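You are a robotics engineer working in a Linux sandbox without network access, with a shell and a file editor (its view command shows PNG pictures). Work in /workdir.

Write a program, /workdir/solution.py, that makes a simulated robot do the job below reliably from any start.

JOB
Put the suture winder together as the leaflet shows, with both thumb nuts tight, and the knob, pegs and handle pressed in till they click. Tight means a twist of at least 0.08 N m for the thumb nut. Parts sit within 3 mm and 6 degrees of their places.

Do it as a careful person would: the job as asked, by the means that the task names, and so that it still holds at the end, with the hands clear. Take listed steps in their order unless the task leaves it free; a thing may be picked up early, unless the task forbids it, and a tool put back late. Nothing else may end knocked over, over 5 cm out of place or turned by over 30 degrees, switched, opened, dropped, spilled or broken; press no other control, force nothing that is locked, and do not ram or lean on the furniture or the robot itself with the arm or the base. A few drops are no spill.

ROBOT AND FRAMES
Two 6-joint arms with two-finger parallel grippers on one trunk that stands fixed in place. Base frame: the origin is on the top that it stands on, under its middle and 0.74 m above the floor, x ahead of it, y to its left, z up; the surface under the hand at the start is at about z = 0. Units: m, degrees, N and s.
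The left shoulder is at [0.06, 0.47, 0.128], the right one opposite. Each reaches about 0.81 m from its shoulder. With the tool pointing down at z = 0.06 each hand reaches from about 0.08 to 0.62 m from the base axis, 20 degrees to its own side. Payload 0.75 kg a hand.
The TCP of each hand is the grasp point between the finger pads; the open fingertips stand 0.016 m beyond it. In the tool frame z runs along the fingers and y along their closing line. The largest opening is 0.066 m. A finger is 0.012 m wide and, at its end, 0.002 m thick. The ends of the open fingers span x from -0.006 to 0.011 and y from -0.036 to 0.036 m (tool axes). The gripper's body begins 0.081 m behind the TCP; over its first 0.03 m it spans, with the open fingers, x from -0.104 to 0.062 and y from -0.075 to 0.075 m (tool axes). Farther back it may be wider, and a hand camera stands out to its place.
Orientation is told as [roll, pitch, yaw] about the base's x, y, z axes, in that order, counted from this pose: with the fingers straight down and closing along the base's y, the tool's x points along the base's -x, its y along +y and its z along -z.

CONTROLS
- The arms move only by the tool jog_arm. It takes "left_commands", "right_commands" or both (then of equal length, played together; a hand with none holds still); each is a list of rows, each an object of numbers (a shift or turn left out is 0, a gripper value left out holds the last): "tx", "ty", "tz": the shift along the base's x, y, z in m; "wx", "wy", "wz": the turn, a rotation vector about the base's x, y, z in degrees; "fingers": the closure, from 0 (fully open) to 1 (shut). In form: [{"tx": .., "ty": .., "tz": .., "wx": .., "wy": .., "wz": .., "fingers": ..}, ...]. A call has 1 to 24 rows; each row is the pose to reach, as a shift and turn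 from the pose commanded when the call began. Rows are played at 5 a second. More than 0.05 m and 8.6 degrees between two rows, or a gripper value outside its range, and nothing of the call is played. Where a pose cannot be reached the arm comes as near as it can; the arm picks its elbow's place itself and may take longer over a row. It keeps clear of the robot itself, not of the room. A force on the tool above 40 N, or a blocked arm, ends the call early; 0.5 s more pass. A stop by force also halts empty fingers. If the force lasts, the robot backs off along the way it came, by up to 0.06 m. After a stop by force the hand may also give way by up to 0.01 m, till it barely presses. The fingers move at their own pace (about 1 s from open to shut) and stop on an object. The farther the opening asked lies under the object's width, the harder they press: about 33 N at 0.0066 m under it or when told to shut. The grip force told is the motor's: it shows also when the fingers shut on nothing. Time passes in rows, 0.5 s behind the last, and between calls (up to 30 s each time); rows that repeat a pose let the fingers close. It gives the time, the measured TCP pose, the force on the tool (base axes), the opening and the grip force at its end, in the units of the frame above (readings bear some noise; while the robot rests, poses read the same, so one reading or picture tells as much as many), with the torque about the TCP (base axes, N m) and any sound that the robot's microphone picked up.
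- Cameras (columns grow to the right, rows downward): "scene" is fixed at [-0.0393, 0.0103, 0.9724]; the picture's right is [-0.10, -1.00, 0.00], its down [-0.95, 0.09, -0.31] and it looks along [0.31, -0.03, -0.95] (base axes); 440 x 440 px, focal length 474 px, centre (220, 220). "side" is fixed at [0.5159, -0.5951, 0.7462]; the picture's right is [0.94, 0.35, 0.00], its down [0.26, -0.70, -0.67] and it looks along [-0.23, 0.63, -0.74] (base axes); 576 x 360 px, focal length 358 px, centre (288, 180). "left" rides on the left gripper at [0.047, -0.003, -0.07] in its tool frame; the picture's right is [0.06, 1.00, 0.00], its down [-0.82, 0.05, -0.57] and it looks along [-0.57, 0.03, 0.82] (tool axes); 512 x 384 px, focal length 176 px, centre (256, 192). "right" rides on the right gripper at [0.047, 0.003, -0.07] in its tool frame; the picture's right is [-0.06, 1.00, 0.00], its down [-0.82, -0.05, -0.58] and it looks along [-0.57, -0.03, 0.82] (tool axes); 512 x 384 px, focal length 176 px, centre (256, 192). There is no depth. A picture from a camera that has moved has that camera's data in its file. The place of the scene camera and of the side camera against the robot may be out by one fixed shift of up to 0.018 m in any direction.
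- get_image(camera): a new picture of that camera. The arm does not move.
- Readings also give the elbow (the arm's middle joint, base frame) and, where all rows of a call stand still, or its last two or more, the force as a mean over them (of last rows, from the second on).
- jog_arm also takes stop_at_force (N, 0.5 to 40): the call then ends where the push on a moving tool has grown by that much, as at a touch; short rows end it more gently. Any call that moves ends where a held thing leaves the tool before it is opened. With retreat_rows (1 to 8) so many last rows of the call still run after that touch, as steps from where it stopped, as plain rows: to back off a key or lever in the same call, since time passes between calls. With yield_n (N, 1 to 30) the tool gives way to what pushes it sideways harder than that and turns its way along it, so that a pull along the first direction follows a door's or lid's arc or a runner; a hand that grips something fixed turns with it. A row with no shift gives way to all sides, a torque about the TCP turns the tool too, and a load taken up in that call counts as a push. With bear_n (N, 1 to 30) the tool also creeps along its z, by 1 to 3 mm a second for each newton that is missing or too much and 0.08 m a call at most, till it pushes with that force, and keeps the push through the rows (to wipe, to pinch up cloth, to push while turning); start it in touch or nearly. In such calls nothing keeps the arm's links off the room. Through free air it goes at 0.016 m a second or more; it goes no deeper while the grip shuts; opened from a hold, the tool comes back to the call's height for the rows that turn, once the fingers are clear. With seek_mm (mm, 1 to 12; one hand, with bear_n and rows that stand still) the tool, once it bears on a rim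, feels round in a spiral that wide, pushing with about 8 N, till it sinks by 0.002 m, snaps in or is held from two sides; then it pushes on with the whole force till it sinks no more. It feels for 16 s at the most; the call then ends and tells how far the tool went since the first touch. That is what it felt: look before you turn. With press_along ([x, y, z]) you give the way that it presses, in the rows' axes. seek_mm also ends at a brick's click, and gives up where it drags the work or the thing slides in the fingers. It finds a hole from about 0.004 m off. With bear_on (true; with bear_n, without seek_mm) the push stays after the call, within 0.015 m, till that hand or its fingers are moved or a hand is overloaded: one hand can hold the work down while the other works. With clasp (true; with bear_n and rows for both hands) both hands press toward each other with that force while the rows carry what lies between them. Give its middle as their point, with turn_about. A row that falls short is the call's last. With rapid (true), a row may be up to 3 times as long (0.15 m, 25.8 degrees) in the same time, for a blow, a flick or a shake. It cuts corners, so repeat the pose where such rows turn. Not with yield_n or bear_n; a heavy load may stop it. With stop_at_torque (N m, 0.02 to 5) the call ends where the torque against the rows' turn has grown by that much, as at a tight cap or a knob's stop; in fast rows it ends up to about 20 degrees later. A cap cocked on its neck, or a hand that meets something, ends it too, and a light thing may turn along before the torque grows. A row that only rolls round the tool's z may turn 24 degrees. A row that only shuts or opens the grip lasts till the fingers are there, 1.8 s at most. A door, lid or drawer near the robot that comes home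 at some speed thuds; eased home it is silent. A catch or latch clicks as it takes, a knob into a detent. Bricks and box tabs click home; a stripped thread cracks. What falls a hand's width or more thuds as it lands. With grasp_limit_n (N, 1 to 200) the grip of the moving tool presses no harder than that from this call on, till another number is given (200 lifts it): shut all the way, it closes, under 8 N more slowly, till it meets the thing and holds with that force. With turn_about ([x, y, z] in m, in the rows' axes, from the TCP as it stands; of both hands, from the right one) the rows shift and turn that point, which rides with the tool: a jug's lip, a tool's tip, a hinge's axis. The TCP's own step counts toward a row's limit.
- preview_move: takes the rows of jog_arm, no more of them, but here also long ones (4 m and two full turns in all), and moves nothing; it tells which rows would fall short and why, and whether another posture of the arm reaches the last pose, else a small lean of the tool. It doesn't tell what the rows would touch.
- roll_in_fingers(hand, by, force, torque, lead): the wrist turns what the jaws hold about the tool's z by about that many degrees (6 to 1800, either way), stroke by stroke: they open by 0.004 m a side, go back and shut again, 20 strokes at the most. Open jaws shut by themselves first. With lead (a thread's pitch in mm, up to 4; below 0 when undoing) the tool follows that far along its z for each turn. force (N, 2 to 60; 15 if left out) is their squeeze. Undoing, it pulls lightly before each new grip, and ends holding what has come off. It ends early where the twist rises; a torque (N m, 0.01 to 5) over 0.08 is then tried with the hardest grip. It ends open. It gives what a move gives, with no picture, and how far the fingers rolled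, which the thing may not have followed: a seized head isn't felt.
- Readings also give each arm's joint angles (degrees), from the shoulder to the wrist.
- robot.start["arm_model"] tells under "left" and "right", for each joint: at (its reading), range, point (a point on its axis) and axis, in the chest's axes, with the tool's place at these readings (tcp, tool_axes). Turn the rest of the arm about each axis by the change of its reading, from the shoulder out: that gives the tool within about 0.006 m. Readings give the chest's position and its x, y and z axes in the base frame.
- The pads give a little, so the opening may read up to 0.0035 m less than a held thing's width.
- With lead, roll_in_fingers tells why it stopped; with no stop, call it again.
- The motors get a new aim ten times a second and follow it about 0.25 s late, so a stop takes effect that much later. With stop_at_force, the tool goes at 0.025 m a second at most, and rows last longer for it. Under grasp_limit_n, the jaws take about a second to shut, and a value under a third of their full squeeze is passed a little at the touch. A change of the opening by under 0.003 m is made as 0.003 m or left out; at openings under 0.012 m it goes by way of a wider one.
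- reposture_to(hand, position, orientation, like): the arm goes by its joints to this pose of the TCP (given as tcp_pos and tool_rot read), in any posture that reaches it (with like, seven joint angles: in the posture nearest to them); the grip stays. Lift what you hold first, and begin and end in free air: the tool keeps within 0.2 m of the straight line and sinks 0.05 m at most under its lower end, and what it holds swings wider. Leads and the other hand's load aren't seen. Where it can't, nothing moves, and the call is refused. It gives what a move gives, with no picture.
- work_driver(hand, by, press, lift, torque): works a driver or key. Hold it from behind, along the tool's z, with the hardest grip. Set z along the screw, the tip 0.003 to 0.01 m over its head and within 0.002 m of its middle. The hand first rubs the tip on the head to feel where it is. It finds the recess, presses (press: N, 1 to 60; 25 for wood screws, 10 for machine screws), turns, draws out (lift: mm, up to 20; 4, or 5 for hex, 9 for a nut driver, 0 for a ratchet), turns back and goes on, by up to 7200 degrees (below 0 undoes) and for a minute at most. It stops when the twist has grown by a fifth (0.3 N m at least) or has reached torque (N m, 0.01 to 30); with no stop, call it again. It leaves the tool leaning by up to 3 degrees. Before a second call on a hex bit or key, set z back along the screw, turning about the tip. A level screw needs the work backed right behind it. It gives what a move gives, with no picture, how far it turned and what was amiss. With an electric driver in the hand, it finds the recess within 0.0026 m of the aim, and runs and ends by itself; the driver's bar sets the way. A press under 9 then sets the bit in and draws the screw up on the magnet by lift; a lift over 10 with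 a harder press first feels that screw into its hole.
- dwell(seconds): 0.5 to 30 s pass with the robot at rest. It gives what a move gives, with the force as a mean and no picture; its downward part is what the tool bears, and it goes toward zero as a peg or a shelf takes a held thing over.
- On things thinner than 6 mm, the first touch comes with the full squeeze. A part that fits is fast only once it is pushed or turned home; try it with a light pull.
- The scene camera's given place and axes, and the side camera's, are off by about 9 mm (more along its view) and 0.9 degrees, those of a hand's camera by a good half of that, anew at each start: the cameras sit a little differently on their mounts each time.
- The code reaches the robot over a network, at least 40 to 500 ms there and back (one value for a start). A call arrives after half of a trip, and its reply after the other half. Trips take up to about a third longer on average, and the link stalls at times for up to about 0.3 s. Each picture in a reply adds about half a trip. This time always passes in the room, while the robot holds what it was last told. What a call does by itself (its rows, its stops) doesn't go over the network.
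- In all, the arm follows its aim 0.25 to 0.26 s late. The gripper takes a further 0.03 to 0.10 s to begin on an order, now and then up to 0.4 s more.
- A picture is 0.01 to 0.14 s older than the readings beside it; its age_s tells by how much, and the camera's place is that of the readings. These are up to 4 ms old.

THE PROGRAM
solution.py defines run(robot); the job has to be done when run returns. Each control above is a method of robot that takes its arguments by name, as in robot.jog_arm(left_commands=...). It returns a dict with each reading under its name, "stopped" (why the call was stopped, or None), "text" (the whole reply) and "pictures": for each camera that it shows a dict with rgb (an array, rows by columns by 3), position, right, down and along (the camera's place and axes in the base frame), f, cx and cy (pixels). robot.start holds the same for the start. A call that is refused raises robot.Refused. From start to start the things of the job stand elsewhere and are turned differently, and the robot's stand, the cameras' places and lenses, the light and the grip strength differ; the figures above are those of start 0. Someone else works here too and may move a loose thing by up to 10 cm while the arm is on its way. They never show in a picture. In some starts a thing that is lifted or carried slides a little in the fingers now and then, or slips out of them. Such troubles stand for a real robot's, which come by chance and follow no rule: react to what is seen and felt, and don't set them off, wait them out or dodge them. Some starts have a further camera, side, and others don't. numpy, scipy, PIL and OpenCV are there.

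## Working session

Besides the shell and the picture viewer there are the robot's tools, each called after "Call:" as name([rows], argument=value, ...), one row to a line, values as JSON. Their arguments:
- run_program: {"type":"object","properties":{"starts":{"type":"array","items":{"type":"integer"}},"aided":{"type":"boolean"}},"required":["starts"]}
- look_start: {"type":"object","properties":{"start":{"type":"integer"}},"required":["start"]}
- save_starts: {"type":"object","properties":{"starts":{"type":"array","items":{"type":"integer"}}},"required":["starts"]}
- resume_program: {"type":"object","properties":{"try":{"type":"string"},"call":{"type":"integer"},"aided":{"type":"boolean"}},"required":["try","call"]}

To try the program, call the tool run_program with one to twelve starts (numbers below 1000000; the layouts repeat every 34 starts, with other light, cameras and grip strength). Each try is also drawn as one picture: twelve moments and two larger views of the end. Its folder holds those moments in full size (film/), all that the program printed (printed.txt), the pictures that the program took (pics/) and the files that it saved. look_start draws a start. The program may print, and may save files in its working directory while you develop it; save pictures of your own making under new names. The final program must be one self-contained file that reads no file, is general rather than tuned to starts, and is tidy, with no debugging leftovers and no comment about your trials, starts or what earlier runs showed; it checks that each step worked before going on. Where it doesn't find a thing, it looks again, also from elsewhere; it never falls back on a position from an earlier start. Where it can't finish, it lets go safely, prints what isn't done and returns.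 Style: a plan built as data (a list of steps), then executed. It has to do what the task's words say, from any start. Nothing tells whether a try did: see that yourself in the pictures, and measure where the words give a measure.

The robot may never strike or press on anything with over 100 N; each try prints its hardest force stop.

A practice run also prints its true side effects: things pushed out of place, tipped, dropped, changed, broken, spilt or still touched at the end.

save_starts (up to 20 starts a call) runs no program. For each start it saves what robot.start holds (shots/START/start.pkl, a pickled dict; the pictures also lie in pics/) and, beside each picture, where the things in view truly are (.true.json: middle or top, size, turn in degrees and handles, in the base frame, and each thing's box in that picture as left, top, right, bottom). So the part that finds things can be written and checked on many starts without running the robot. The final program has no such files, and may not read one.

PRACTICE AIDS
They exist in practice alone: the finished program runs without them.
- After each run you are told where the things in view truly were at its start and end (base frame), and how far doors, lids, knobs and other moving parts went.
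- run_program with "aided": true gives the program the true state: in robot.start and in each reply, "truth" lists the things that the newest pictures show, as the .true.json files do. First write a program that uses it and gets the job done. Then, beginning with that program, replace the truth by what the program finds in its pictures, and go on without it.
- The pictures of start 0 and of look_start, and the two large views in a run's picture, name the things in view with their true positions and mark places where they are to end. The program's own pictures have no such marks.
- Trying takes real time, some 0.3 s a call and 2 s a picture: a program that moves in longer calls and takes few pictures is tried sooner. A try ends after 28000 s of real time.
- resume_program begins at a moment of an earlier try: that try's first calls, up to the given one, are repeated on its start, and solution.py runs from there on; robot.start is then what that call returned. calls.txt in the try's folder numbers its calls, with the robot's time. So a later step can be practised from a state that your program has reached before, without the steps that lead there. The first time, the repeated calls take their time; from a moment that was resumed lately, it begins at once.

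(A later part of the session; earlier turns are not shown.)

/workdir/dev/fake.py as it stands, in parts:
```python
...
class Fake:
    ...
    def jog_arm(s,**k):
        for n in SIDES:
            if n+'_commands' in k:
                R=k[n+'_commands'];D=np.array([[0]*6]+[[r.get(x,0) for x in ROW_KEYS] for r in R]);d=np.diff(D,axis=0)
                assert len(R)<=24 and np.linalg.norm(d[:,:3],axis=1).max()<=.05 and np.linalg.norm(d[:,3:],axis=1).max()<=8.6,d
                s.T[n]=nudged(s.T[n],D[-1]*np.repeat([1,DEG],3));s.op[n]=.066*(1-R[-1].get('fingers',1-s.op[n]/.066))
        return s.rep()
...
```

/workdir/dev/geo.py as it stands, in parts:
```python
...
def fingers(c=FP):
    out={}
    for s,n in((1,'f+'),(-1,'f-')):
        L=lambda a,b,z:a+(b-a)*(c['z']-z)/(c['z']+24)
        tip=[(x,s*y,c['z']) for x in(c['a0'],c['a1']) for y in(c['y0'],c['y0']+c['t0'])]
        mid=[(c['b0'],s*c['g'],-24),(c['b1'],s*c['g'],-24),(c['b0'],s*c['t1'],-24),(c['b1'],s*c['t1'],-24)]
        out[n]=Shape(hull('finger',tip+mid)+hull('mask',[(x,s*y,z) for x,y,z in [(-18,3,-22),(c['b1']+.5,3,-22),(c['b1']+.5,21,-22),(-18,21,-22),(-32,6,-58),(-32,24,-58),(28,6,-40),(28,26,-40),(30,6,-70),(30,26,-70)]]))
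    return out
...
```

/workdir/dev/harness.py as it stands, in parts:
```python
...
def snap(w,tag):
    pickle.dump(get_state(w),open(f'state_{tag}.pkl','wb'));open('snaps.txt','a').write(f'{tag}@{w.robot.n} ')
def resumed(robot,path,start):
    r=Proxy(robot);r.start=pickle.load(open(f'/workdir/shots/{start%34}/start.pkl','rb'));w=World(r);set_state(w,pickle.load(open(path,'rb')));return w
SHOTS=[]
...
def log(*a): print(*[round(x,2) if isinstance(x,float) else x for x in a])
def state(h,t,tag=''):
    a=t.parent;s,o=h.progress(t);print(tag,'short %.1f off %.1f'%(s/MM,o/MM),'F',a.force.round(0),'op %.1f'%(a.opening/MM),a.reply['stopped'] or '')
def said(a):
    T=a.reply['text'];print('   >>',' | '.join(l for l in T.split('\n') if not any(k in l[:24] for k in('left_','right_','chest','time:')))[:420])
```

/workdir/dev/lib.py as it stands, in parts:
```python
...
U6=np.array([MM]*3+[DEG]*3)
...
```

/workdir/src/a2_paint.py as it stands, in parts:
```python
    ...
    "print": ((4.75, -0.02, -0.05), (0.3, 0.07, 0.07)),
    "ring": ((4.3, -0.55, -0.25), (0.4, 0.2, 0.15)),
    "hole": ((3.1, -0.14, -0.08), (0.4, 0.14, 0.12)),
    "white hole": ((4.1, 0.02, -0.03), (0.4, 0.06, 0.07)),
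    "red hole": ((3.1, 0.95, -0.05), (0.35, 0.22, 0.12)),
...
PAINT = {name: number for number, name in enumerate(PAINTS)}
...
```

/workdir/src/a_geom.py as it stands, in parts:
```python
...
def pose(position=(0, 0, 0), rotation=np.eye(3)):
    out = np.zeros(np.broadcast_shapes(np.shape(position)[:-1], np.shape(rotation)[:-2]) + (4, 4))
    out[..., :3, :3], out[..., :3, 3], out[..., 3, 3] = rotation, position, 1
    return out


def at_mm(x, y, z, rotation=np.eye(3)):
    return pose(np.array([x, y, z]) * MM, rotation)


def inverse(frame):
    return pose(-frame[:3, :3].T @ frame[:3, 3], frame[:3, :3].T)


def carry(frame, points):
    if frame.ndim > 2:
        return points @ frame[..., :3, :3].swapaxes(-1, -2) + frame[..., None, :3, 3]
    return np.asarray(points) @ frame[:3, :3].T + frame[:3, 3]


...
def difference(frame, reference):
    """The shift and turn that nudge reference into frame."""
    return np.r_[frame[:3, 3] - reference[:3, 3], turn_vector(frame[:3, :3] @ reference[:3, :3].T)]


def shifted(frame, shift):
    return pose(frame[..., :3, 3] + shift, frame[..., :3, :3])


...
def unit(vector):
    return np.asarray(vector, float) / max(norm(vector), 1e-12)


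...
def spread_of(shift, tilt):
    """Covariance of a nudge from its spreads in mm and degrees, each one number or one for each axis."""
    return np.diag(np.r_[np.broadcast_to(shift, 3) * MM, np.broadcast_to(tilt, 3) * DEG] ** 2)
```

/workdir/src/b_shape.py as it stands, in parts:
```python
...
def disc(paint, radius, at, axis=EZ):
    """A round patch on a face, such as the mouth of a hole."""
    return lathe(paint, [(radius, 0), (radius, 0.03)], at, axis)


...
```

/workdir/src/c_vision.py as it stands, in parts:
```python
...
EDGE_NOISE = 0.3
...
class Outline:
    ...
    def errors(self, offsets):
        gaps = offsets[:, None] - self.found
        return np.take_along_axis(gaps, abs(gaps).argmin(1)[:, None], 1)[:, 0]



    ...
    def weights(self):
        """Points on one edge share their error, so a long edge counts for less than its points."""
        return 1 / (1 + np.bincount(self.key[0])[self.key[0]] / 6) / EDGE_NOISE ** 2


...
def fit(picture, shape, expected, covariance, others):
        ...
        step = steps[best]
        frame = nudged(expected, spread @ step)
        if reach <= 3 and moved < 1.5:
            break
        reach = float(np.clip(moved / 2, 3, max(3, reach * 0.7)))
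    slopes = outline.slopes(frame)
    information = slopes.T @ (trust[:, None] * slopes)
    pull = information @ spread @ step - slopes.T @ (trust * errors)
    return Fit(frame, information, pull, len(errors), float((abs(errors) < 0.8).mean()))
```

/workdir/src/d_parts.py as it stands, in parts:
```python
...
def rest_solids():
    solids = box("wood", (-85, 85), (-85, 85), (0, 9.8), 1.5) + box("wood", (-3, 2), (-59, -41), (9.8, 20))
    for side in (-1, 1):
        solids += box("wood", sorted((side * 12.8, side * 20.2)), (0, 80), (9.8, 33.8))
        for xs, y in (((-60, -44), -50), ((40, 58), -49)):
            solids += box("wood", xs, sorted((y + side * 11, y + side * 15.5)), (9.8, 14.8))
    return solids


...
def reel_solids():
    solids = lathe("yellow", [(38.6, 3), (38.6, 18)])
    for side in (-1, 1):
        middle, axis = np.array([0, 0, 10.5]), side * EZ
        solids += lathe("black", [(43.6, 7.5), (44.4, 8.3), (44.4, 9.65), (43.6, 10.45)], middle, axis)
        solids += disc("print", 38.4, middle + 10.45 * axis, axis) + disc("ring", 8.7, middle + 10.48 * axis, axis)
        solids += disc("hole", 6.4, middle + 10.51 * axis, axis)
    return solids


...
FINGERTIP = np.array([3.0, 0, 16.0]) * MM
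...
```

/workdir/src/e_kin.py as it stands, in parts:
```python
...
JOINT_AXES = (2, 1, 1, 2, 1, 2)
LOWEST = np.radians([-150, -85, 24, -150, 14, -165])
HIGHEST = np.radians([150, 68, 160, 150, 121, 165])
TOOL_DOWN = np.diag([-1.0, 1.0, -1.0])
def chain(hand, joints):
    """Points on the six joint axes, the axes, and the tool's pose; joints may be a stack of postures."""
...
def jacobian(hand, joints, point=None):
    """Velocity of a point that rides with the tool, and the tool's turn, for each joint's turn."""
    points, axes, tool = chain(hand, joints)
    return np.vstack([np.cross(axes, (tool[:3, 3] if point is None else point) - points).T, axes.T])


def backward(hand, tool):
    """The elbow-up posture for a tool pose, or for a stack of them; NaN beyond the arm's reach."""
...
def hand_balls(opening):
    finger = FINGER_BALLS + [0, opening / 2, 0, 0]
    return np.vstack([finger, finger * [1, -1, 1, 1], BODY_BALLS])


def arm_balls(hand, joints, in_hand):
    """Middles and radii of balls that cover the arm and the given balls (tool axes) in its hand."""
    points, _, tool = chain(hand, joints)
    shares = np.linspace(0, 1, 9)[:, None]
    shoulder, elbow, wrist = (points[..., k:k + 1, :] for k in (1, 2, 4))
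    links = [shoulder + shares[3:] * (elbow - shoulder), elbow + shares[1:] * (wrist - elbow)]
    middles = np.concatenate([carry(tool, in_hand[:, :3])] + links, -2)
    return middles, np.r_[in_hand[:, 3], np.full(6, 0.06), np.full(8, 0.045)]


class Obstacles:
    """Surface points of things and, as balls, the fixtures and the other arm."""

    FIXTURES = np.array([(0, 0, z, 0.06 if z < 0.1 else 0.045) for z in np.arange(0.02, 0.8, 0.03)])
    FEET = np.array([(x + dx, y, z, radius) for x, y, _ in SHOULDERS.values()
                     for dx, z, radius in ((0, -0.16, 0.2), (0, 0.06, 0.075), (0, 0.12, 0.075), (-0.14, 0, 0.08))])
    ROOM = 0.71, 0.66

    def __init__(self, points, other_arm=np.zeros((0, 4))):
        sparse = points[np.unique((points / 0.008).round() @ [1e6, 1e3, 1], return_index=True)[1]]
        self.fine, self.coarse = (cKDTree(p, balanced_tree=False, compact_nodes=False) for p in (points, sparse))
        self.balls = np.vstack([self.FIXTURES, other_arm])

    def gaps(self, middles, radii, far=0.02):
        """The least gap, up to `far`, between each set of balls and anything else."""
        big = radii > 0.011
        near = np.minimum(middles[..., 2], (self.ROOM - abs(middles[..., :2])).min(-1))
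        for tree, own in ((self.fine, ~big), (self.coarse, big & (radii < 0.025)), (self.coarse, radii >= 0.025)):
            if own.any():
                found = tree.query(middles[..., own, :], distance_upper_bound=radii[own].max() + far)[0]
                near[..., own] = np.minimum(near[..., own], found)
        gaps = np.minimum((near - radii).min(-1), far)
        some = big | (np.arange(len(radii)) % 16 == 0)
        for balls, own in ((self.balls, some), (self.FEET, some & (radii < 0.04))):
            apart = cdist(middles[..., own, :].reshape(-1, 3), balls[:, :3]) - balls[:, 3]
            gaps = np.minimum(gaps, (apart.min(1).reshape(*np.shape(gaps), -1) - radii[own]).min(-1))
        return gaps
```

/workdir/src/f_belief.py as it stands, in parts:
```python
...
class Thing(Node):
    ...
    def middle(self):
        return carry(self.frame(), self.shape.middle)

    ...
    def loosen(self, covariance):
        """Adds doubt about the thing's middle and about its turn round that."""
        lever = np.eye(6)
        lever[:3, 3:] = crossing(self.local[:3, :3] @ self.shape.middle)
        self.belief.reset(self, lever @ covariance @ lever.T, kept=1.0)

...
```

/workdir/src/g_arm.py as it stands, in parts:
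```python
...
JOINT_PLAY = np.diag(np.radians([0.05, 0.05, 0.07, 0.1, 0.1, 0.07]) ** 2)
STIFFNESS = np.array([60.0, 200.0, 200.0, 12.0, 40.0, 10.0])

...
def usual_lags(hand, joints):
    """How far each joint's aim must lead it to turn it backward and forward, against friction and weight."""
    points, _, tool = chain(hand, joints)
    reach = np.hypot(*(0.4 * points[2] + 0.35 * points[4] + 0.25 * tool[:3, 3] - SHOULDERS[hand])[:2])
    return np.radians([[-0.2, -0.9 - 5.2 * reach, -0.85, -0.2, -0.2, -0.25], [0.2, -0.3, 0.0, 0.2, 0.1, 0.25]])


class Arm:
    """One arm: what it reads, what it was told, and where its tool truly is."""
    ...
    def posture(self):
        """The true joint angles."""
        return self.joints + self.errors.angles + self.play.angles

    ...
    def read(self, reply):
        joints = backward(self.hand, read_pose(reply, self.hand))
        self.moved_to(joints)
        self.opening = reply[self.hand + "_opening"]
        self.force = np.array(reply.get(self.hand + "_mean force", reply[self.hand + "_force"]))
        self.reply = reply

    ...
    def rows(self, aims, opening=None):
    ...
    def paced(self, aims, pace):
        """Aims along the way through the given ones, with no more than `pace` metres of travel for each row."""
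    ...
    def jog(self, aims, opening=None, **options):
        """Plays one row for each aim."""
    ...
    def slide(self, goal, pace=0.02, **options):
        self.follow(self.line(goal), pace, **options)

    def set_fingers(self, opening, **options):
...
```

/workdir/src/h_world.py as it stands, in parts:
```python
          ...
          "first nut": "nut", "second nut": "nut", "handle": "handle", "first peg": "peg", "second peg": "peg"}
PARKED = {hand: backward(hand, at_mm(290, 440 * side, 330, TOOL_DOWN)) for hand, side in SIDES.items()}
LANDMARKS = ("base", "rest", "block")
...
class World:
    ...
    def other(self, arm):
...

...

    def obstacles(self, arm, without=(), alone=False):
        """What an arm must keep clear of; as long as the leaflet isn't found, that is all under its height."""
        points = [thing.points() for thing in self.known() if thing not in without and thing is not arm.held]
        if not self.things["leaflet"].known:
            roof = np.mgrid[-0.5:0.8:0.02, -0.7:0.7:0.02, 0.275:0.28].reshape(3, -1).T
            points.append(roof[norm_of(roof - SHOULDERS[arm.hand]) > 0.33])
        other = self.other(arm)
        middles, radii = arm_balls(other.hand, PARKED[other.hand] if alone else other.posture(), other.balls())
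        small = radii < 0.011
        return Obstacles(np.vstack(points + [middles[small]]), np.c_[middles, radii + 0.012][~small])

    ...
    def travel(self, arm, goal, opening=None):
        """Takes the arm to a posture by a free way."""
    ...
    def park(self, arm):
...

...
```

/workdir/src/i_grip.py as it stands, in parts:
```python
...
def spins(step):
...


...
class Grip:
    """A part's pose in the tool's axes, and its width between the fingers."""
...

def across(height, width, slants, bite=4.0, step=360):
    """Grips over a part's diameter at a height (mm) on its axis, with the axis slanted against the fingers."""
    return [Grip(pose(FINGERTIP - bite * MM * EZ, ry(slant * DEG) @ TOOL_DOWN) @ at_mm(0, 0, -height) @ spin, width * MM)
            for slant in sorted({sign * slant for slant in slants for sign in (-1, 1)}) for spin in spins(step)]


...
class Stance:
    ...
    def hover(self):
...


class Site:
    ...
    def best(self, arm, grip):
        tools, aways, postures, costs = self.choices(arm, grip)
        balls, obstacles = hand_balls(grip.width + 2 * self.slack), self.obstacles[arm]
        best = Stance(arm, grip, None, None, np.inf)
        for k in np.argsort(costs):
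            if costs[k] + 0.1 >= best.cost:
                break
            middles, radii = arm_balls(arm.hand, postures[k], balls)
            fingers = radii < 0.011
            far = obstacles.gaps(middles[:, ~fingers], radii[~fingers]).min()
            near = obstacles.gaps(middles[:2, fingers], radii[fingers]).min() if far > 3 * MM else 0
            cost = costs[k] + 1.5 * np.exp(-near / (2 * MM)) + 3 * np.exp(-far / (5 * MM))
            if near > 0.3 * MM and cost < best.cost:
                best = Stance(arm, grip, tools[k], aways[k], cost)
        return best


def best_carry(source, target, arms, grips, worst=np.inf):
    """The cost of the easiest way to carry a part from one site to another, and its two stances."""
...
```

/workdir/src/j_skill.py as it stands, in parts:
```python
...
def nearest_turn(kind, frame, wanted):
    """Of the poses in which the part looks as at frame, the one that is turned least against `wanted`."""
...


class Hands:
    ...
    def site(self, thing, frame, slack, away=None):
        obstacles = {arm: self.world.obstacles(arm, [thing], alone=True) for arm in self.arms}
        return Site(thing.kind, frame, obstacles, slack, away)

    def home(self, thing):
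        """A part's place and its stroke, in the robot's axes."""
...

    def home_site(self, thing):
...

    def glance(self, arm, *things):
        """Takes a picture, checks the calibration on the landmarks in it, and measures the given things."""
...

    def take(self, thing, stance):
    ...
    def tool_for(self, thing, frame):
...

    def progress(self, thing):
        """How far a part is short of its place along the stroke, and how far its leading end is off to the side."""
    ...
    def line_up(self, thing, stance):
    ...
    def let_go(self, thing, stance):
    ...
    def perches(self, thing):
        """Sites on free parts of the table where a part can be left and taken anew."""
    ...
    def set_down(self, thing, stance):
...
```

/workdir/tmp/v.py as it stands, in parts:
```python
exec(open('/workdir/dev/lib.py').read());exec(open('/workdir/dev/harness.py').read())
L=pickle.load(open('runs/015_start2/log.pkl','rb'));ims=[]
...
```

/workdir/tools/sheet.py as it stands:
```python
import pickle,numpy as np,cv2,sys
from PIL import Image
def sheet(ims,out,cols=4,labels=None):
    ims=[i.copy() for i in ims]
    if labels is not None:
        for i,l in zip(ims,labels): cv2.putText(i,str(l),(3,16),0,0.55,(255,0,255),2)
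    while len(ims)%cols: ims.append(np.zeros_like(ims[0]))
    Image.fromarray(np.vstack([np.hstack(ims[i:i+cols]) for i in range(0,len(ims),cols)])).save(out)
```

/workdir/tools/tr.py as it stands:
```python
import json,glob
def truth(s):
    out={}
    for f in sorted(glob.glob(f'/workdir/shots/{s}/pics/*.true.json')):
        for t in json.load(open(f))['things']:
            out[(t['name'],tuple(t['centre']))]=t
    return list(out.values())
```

View /workdir/tmp/a.png

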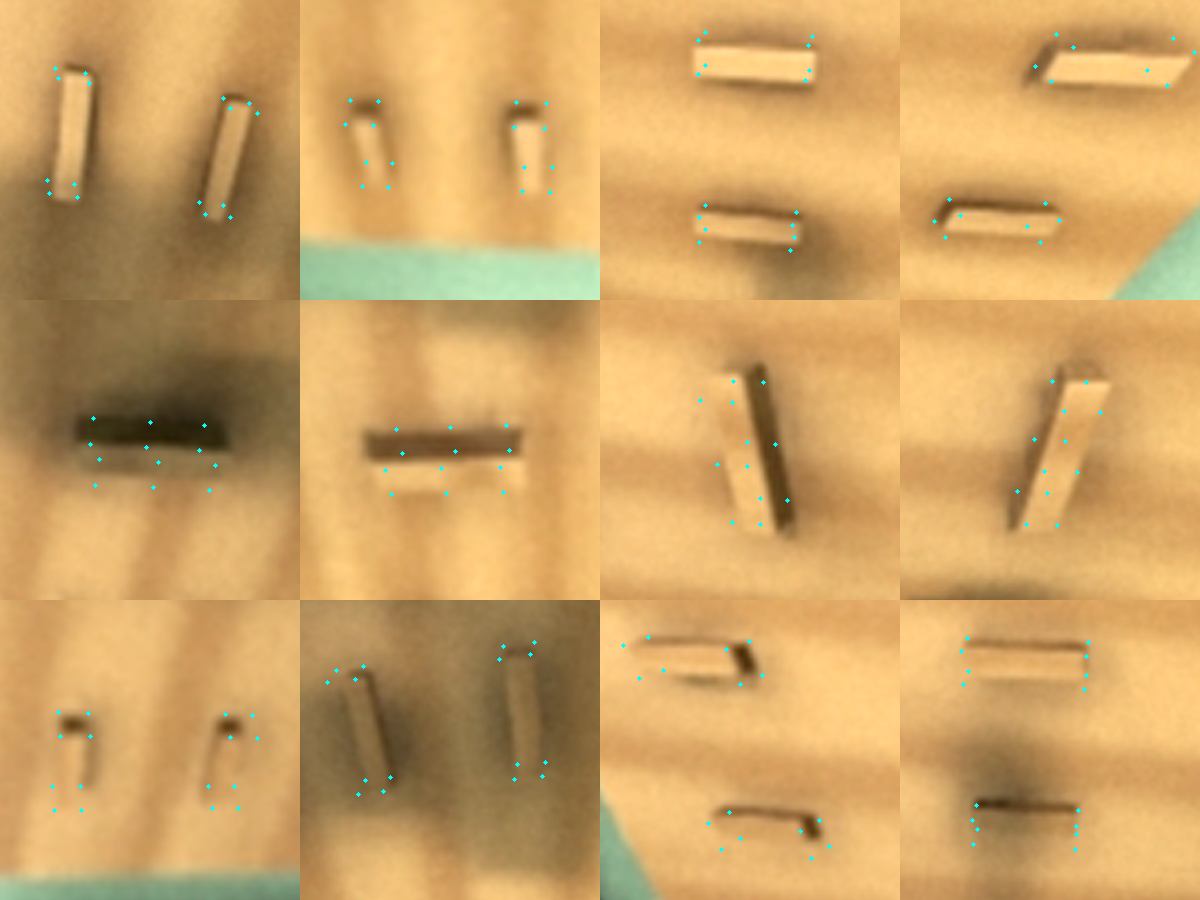

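```bash
cd /workdir; python3 - <<'E'
import re
def sub(f,a,b,n=1):
    s=open(f).read();assert a in s,(f,a);open(f,'w').write(s.replace(a,b))
sub('src/d_parts.py','''box("wood", (-3, 2), (-59, -41), (9.8, 20))''','''box("wood", (-3, 1), (-62.5, -37.5), (9.8, 18))''')
sub('src/d_parts.py','''        for xs, y in (((-60, -44), -50), ((40, 58), -49)):
            solids += box("wood", xs, sorted((y + side * 11, y + side * 15.5)), (9.8, 14.8))''','''        for xs, y, top in (((-61, -43), -50, 17.2), ((40, 57), -49.5, 15)):
            solids += box("wood", xs, sorted((y + side * 10.8, y + side * 14.9)), (9.8, top))''')
sub('src/d_parts.py','''disc("print", 38.4, middle + 10.45 * axis, axis) + disc("ring", 8.7, middle + 10.48 * axis, axis)
        solids += disc("hole", 6.4, middle + 10.51 * axis, axis)''','''disc("print", 38.4, middle + 10.45 * axis, axis) + disc("mask", 13, middle + 10.48 * axis, axis)''')
sub('src/a2_paint.py','''    "ring": ((4.3, -0.55, -0.25), (0.4, 0.2, 0.15)),
    "hole": ((3.1, -0.14, -0.08), (0.4, 0.14, 0.12)),
''','')
# steel edges count less
sub('src/c_vision.py','''        return 1 / (1 + np.bincount(self.key[0])[self.key[0]] / 6) / EDGE_NOISE ** 2''','''        return self.sharpness() / (1 + np.bincount(self.key[0])[self.key[0]] / 6) / EDGE_NOISE ** 2

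    def sharpness(self):
        """Steel mirrors what is around it, so its edges say little."""
        return np.where((self.sides == PAINT["steel"]).any(1), 0.08, 1)''')
sub('src/c_vision.py','float((abs(errors) < 0.8).mean()))','np.average(abs(errors) < 0.8, weights=outline.sharpness()))')
# arm model and walls
sub('src/e_kin.py','''LOWEST = np.radians([-150, -85, 24, -150, 14, -165])
HIGHEST = np.radians([150, 68, 160, 150, 121, 165])''','''LOWEST = np.radians([-170, -60, 24, -150, 14, -168])
HIGHEST = np.radians([170, 68, 160, 150, 121, 168])''')
s=open('src/e_kin.py').read();a=s.index('def arm_balls');b=s.index('class Obstacles')
s=s[:a]+'''UPPER_ARM_BALLS = np.array([(0, 0, z, 36) for z in range(90, 270, 30)] + [(0, y, 292, 22) for y in (-36, 0, 36)]
                           + [(60, 0, 300, 58)]) * MM


def arm_balls(hand, joints, in_hand):
    """Middles and radii of balls that cover the arm and the given balls (tool axes) in its hand."""
    points, _, tool = chain(hand, joints)
    upper = pose(points[..., 1, :], rz(joints[..., 0]) @ ry(joints[..., 1]))
    elbow, wrist = points[..., 2:3, :], points[..., 4:5, :]
    forearm = elbow + np.linspace(0, 1, 9)[1:, None] * (wrist - elbow)
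    middles = np.concatenate([carry(tool, in_hand[:, :3]), carry(upper, UPPER_ARM_BALLS[:, :3]), forearm], -2)
    return middles, np.r_[in_hand[:, 3], UPPER_ARM_BALLS[:, 3], np.full(8, 0.045)]


'''+s[b:]
s=s.replace("    ROOM = 0.71, 0.66\n","    WALLS = np.array([(-0.36, -0.568), (0.715, 0.568)])\n")
s=s.replace("""        near = np.minimum(middles[..., 2], (self.ROOM - abs(middles[..., :2])).min(-1))
""","""        walls = np.minimum(middles[..., :2] - self.WALLS[0], self.WALLS[1] - middles[..., :2]).min(-1)
        near = np.minimum(middles[..., 2], radii + 4 * (walls - radii))
""")
s=s.replace("(self.FEET, some & (radii < 0.04))","(self.FEET, some & (radii < 0.035))")
open('src/e_kin.py','w').write(s)
sub('src/h_world.py','def obstacles(self, arm, without=(), alone=False):','def obstacles(self, arm, without=(), other_at=None):')
sub('src/h_world.py','PARKED[other.hand] if alone else other.posture()','other.posture() if other_at is None else other_at')
sub('src/h_world.py','at_mm(290, 440 * side, 330, TOOL_DOWN)','at_mm(300, 440 * side, 330, TOOL_DOWN)')
sub('src/j_skill.py','self.world.obstacles(arm, [thing], alone=True)','self.world.obstacles(arm, [thing], PARKED[self.world.other(arm).hand])')
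s=open('src/i_grip.py').read();a=s.index('def across');b=s.index('TURNS =')
s=s[:a]+'''def grips(height, width, slants, depth=None, step=360):
    """Grips over a part's diameter, with its axis slanted against the fingers.

    The middles of the fingertips stand at `height` on the axis, or beside it so that they reach `depth` past it.
    """
    found = []
    for slant in sorted({sign * slant * DEG for slant in slants for sign in (-1, 1)}):
        beside = 0 if depth is None else np.sign(slant) * (depth - 5 * np.cos(slant))
        hold = pose(FINGERTIP, ry(slant) @ TOOL_DOWN) @ at_mm(-beside, 0, -height)
        found += [Grip(hold @ spin, width * MM) for spin in spins(step)]
    return found


GRIPS = {
    "reel": [Grip(at_mm(3, 0, 43, rx(side * 90 * DEG)) @ at_mm(0, 0, -10.5), 21 * MM) for side in (-1, 1)],
    "axle": grips(61.5, 24, (40, 50, 60, 70), depth=3),
    "knob": grips(8.5, 24, (40, 50, 60, 70, 85), depth=4.5),
    "roller": grips(4, 24, (0, 15)) + grips(5.5, 24, (30, 45)),
    "winding wheel": grips(18, 26, (0, 15, 30), step=20),
    "crank wheel": grips(18, 26, (0, 15, 30), step=20),
    "nut": grips(4.5, 22, (0, 15, 30)),
    "peg": grips(28, 7, (0, 15, 30, 45), depth=5),
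    "handle": grips(26, 16, (45, 52, 60, 85), depth=5.5),
}
'''+s[b:]
s=s.replace('''            near = obstacles.gaps(middles[:2, fingers], radii[fingers]).min() if far > 3 * MM else 0
''','''            if far < 3 * MM:
                continue
            shut = carry(tools[k], hand_balls(grip.width)[fingers[:len(balls)], :3])
            near = obstacles.gaps(np.stack([shut, *middles[:2, fingers]]), radii[fingers]).min()
''')
open('src/i_grip.py','w').write(s)
sub('src/g_arm.py','STIFFNESS = np.array([60.0, 200.0, 200.0, 12.0, 40.0, 10.0])','STIFFNESS = np.array([140.0, 550.0, 450.0, 50.0, 90.0, 12.0])')
open('src/g_arm.py','a').write('''
    def give(self, force, point):
        """How far the aims must lead the joints for the hand to push with a force at a point."""
        return jacobian(self.hand, self.posture(), point)[:3].T @ force / STIFFNESS

    def relax(self):
        """Takes the push off."""
        low, high = usual_lags(self.hand, self.joints) + self.extra_lags
        self.jog(self.paced(self.joints + (self.aim - self.joints).clip(low, high), 0.01))


def jog_together(aims):
    """Plays rows for several arms at once; `aims` holds as many for each."""
    reply = next(iter(aims)).robot.jog_arm(**{arm.hand + "_commands": arm.rows(way) for arm, way in aims.items()})
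    for arm, way in aims.items():
        arm.read(reply)
        arm.aim = arm.joints if reply["stopped"] else way[-1]
    return reply
''')
E
python3 - <<'E'
exec(open('/workdir/dev/lib.py').read())
for k in('axle','peg','handle'):
  for g in GRIPS[k][::3]: print(k,carry(inverse(g.hold),FINGERTIP+np.array([[-5,0,0],[5,0,0],[0,0,-20]])*MM).ravel()*1000)
E
cat >> dev/harness.py <<'E'
MOVES=[]
_follow=Arm.follow
def follow_logged(self,postures,pace=.04,opening=None,learn=True):
    j0,a0,x0=self.joints.copy(),self.aim.copy(),self.extra_lags.copy();want=np.atleast_2d(postures)-self.errors.angles-self.play.angles
    _follow(self,postures,pace,opening,learn)
    if learn: MOVES.append(dict(hand=self.hand,j0=j0,a0=a0,want=want,j1=self.joints.copy(),a1=self.aim.copy(),pace=pace,x0=x0,n=self.robot.n if isinstance(self.robot,Proxy) else 0))
Arm.follow=follow_logged
def save_logs(w): pickle.dump(dict(shots=SHOTS,calls=w.robot.log,moves=MOVES),open('log.pkl','wb'))
E
```

```text
axle [ 0.42  0.   56.8  -3.    0.   66.2  17.5   0.   68.34]
axle [ 4.66  0.   58.29 -3.    0.   64.71 13.69  0.   76.82]
axle [  3.     0.    65.83  -2.     0.    57.17 -16.82   0.    71.5 ]
peg [ 2.07  0.   24.46 -5.    0.   31.54 12.68  0.   42.14]
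peg [ 5.  0. 28. -5.  0. 28.  0.  0. 48.]
peg [  5.     0.    31.54  -2.07   0.    24.46 -12.68   0.    42.14]
handle [-4.63  0.   21.02 -5.5   0.   30.98 14.86  0.   27.74]
handle [ 1.57  0.   22.46 -5.5   0.   29.54 12.18  0.   40.14]
handle [  5.5    0.    30.33   0.5    0.    21.67 -14.32   0.    36.  ]
```

```bash
cd /workdir; cat >> src/j_skill.py <<'E'

    def fetch(self, thing, target, arms=None):
        """Takes a part so that it can be put at the target site, by way of the table if need be."""
        arms, choices = arms or self.arms, GRIPS[thing.kind]
        source = self.site(thing, thing.frame(), 7 * MM)
        cost, first, last = best_carry(source, target, arms, choices)
        detour, cost = None, cost - 2.5
        if cost > 1:
            for perch in self.perches(thing):
                there = best_carry(source, perch, self.arms, choices, cost)
                if there[0] < cost:
                    onward = best_carry(perch, target, arms, choices, cost - there[0])
                    if there[0] + onward[0] < cost:
                        cost, detour = there[0] + onward[0], there[1:]
        log("fetch", thing.name, cost, "detour" if detour else "")
        if detour:
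            self.world.park(self.world.other(detour[0].arm))
            self.take(thing, detour[0])
            self.set_down(thing, detour[1])
            self.glance(detour[0].arm, thing)
            cost, first, last = best_carry(self.site(thing, thing.frame(), 7 * MM), target, arms, choices)
        self.world.park(self.world.other(first.arm))
        self.take(thing, first)
        return last

    def feed(self, thing, until, step=0.006):
        """Slides the held part along its stroke till it is `until` short of its place; False if it sticks."""
        arm = thing.parent
        frame, stroke = self.home(thing)
        short = self.progress(thing)[0]
        while short > until + 0.0005:
            goal = max(short - step, until - 0.002)
            arm.slide(shifted(self.tool_for(thing, frame), -goal * unit(stroke)), 0.003, learn=False)
            before, short = short, self.progress(thing)[0]
            state(self, thing, "  feed")
            if before - short < 0.25 * (before - goal):
                return False
        return True
E
cat > solution.py <<'E'
exec(open('/workdir/dev/lib.py').read());exec(open('/workdir/dev/harness.py').read())
def run(robot):
    w=resumed(robot,'/workdir/runs/012_start2/state_cal.pkl',2);h=Hands(w);L,R=h.arms
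    try:
        for n in('reel','axle'):
            t=w.things[n];w.robot.tag=n;t.loosen(spread_of(1,2))
            s=h.fetch(t,h.home_site(t));h.line_up(t,s);h.feed(t,0,.012);h.let_go(t,s);t.put(w.things['base'],h.home(t)[0],spread_of(1,1))
        t=w.things['knob'];ax=w.things['axle'];w.robot.tag='knob';t.loosen(spread_of(1,2))
        site=h.site(ax,ax.frame(),4*MM);B=[site.best(L,g) for g in GRIPS['axle']];print([round(b.cost,1) for b in B])
        best=None
        for b in B:
            if b.cost>9: continue
            tg=h.home_site(t);tg.obstacles[R]=w.obstacles(R,[t],backward('left',b.tool));c=min(tg.best(R,g).cost for g in GRIPS['knob']);print(round(c,1),end=' ')
            if best is None or c+b.cost<best[0]: best=(c+b.cost,b,tg)
        _,b,tg=best
        s=h.fetch(t,tg,[R]);h.line_up(t,s);snap(w,'knob')
        w.travel(L,b.hover(),.034);h.glance(L,ax);L.slide(nearest_turn('axle',ax.frame(),b.tool@b.grip.hold)@inverse(b.grip.hold),.008);L.set_fingers(0);print(L.opening)
        snap(w,'braced');h.feed(t,0,.004);said(R)
        way=unit(h.home(t)[1]);A={L:L.aim,R:R.aim};P=t.middle();L0=L.frame()
        for F in range(4,33,4):
            goal={L:A[L]+L.give(-way*(F+3),P),R:A[R]+R.give(way*F,P)}
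            o=jog_together({a:np.vstack([np.linspace(a.aim,goal[a],4)[1:],goal[a]]) for a in goal})
            state(h,t,F);print('    L',difference(L.frame(),L0)/U6,L.force)
            if 'click' in o['text']: said(R);break
            if o['stopped']: break
        print(list(o))
    finally: save_logs(w)
E
```

```text
(no output)
```

Call:
resume_program(try="012_start2", call=31, aided=true)

```text
start 2: the program ran to its end; ended at 214 s after 77 calls; force stops 1, the hardest at 40 N; side effects: wd base is still touched; wd axle is still touched; wd knob is still touched; picture: runs/016_start2/film.png
truly, at the start (base frame, m): winder base middle [0.314, -0.003, 0.04], turned -86.0 degrees; yellow line reel middle [0.328, 0.254, 0.055], turned -48.0 degrees; reel axle middle [0.237, 0.275, 0.022], turned -168.0 degrees; guide roller middle [0.155, 0.317, 0.01], turned 47.0 degrees; winding wheel middle [0.374, -0.419, 0.014], turned -110.0 degrees; crank wheel middle [0.063, -0.12, 0.014], turned -155.0 degrees; axle knob middle [0.242, 0.201, 0.022], turned -177.0 degrees; thumb nut middle [0.129, -0.252, 0.006], turned 11.0 degrees; thumb nut middle [0.581, -0.297, 0.006], turned -111.0 degrees; winding peg middle [0.41, -0.215, 0.038], turned -92.0 degrees; winding peg middle [0.408, -0.26, 0.038], turned -92.0 degrees; crank handle middle [0.218, -0.219, 0.008], turned -113.0 degrees; spool rest middle [0.288, 0.252, 0.017], turned -87.0 degrees; leaflet middle [0.532, 0.105, 0.133], turned -91.0 degrees; peg block middle [0.408, -0.26, 0.009], turned -92.0 degrees
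truly, at the end (base frame, m): winder base middle [0.314, -0.003, 0.04], turned -86.0 degrees; yellow line reel middle [0.332, 0.086, 0.062], turned 8.0 degrees; reel axle middle [0.331, 0.088, 0.067], turned 8.0 degrees; guide roller middle [0.155, 0.317, 0.01], turned 47.0 degrees; winding wheel middle [0.374, -0.419, 0.014], turned -110.0 degrees; crank wheel middle [0.063, -0.12, 0.014], turned -155.0 degrees; axle knob middle [0.333, 0.059, 0.066], turned -177.0 degrees; thumb nut middle [0.129, -0.252, 0.006], turned 11.0 degrees; thumb nut middle [0.581, -0.297, 0.006], turned -111.0 degrees; winding peg middle [0.41, -0.215, 0.038], turned -92.0 degrees; winding peg middle [0.408, -0.26, 0.038], turned -92.0 degrees; crank handle middle [0.218, -0.219, 0.008], turned -113.0 degrees; spool rest middle [0.289, 0.253, 0.017], turned -87.0 degrees; leaflet middle [0.532, 0.105, 0.133], turned -91.0 degrees; peg block middle [0.408, -0.26, 0.009], turned -92.0 degrees
0.5), np.float64(0.6), np.float64(0.9), np.float64(1.1), np.float64(1.5), np.float64(0.9), np.float64(0.6), np.float64(0.5)]
1.4 1.0 0.6 0.5 0.5 0.6 0.9 1.1 fetch knob 0.49 
take knob 0.84 miss [ 1.92 -0.04 -1.25  0.07 -0.22  0.13]
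take knob 0.88 miss [-1.13  0.76  0.49  0.14  0.18  0.3 ]
closed 22.6 24.1 [ 0.23  1.13  1.97  0.39 -0.03  0.06]
lifted 22.6 0.83 [ 1.48 -0.08  2.03  0.34  1.83  0.55]
line up [np.float64(0.87), np.float64(0.87)] hold [ 1.63 -0.1   1.86  0.24  2.77  0.46] miss [ 0.44 -0.82  0.52 -0.34  0.05 -0.08]
line up [np.float64(0.87), np.float64(0.86)] hold [ 1.72 -0.09  1.73  0.17  2.98  0.38] miss [-1.47  0.74  0.66  0.15 -0.12  0.15]
0.0227
  feed short 12.6 off 0.6 F [ -6. -11.  -2.] op 22.6 
  feed short 10.5 off 1.0 F [ -6. -11.  -0.] op 22.6 
  feed short 7.9 off 0.5 F [ -6. -12.  -2.] op 22.6 
  feed short 4.9 off 0.2 F [ -5. -10.   0.] op 22.6 
  feed short 2.5 off 0.8 F [ -8. -14.  -0.] op 22.6 
  feed short 2.3 off 0.8 F [ -9. -17.   2.] op 22.6 
   >> right joints allow a turn about the tool's z of: [220.0, -120.0]
4 short 1.6 off 0.7 F [ -7. -20.   4.] op 22.6 
    L [ 0.67  0.31 -0.5   0.08  0.41  0.49] [-1.6 12.   1.7]
8 short 0.7 off 0.7 F [ -2. -15.   6.] op 22.6 
    L [ 0.74  0.12 -0.6   0.01  0.32  0.44] [-4.2 16.9  2.4]
12 short 0.1 off 0.8 F [ -1. -21.   5.] op 22.6 
    L [ 0.61 -0.58 -0.41 -0.01  0.71  0.83] [-8.5 21.8 -0.2]
16 short -0.9 off 0.8 F [ -2. -23.   3.] op 22.6 
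    L [ 0.47 -2.58  0.12 -0.2   0.58  0.99] [-3.1 22.7  1.3]
20 short -2.4 off 1.0 F [ -2. -26.   2.] op 22.5 
    L [-0.06 -3.07  0.3  -0.22  0.97  1.28] [-7.5 27.6 -0.2]
24 short -3.3 off 0.9 F [  1. -27.   4.] op 22.6 
    L [-0.08 -2.97  0.19 -0.23  1.05  1.21] [-3.  34.   2.4]
28 short -3.3 off 1.1 F [-2. -2. -1.] op 22.6 stopped in row 4 (left hand): the force on the tool passed its limit at 40 N (the readings are from after the stop); the commanded pose is now the measured one
    L [ 0.11 -3.37  0.29 -0.24  1.05  1.21] [-1.9 -1.5 -1.4]
['stopped', 'text', 'time', 'left_tcp_pos', 'left_tool_rot', 'left_force', 'left_ft_torque', 'left_opening', 'left_finger_force', 'left_joint angles', 'left_elbow', 'right_tcp_pos', 'right_tool_rot', 'right_force', 'right_ft_torque', 'right_opening', 'right_finger_force', 'right_joint angles', 'right_elbow', "left joints allow a turn about the tool's z of", "right joints allow a turn about the tool's z of", 'chest position', 'chest axes', 'stops so far', 'stopped in row 4 (left hand)', 'truth', 'pictures']
```

```bash
cd /workdir; ls; wc -l src/* dev/*; ls runs
```

```text
dev
pics
runs
shots
solution.py
src
start0
tmp
tools
   29 src/a2_paint.py
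  131 src/a_geom.py
  159 src/b_shape.py
  186 src/c_vision.py
  108 src/d_parts.py
  121 src/e_kin.py
  103 src/f_belief.py
  177 src/g_arm.py
  168 src/h_world.py
  111 src/i_grip.py
  187 src/j_skill.py
   49 dev/base0.py
   49 dev/exp1.py
   19 dev/fake.py
   88 dev/geo.py
   76 dev/harness.py
   33 dev/lib.py
   14 dev/replay.py
   10 dev/show.py
 1818 total
002_start1
004_start0
005_start0
006_start24
007_start24
008_start24
009_start17
009_start24
010_start24
011_start10
011_start12
011_start15
011_start2
011_start22
011_start26
011_start5
011_start9
012_start2
013_start2
014_start2
015_start2
016_start2
```

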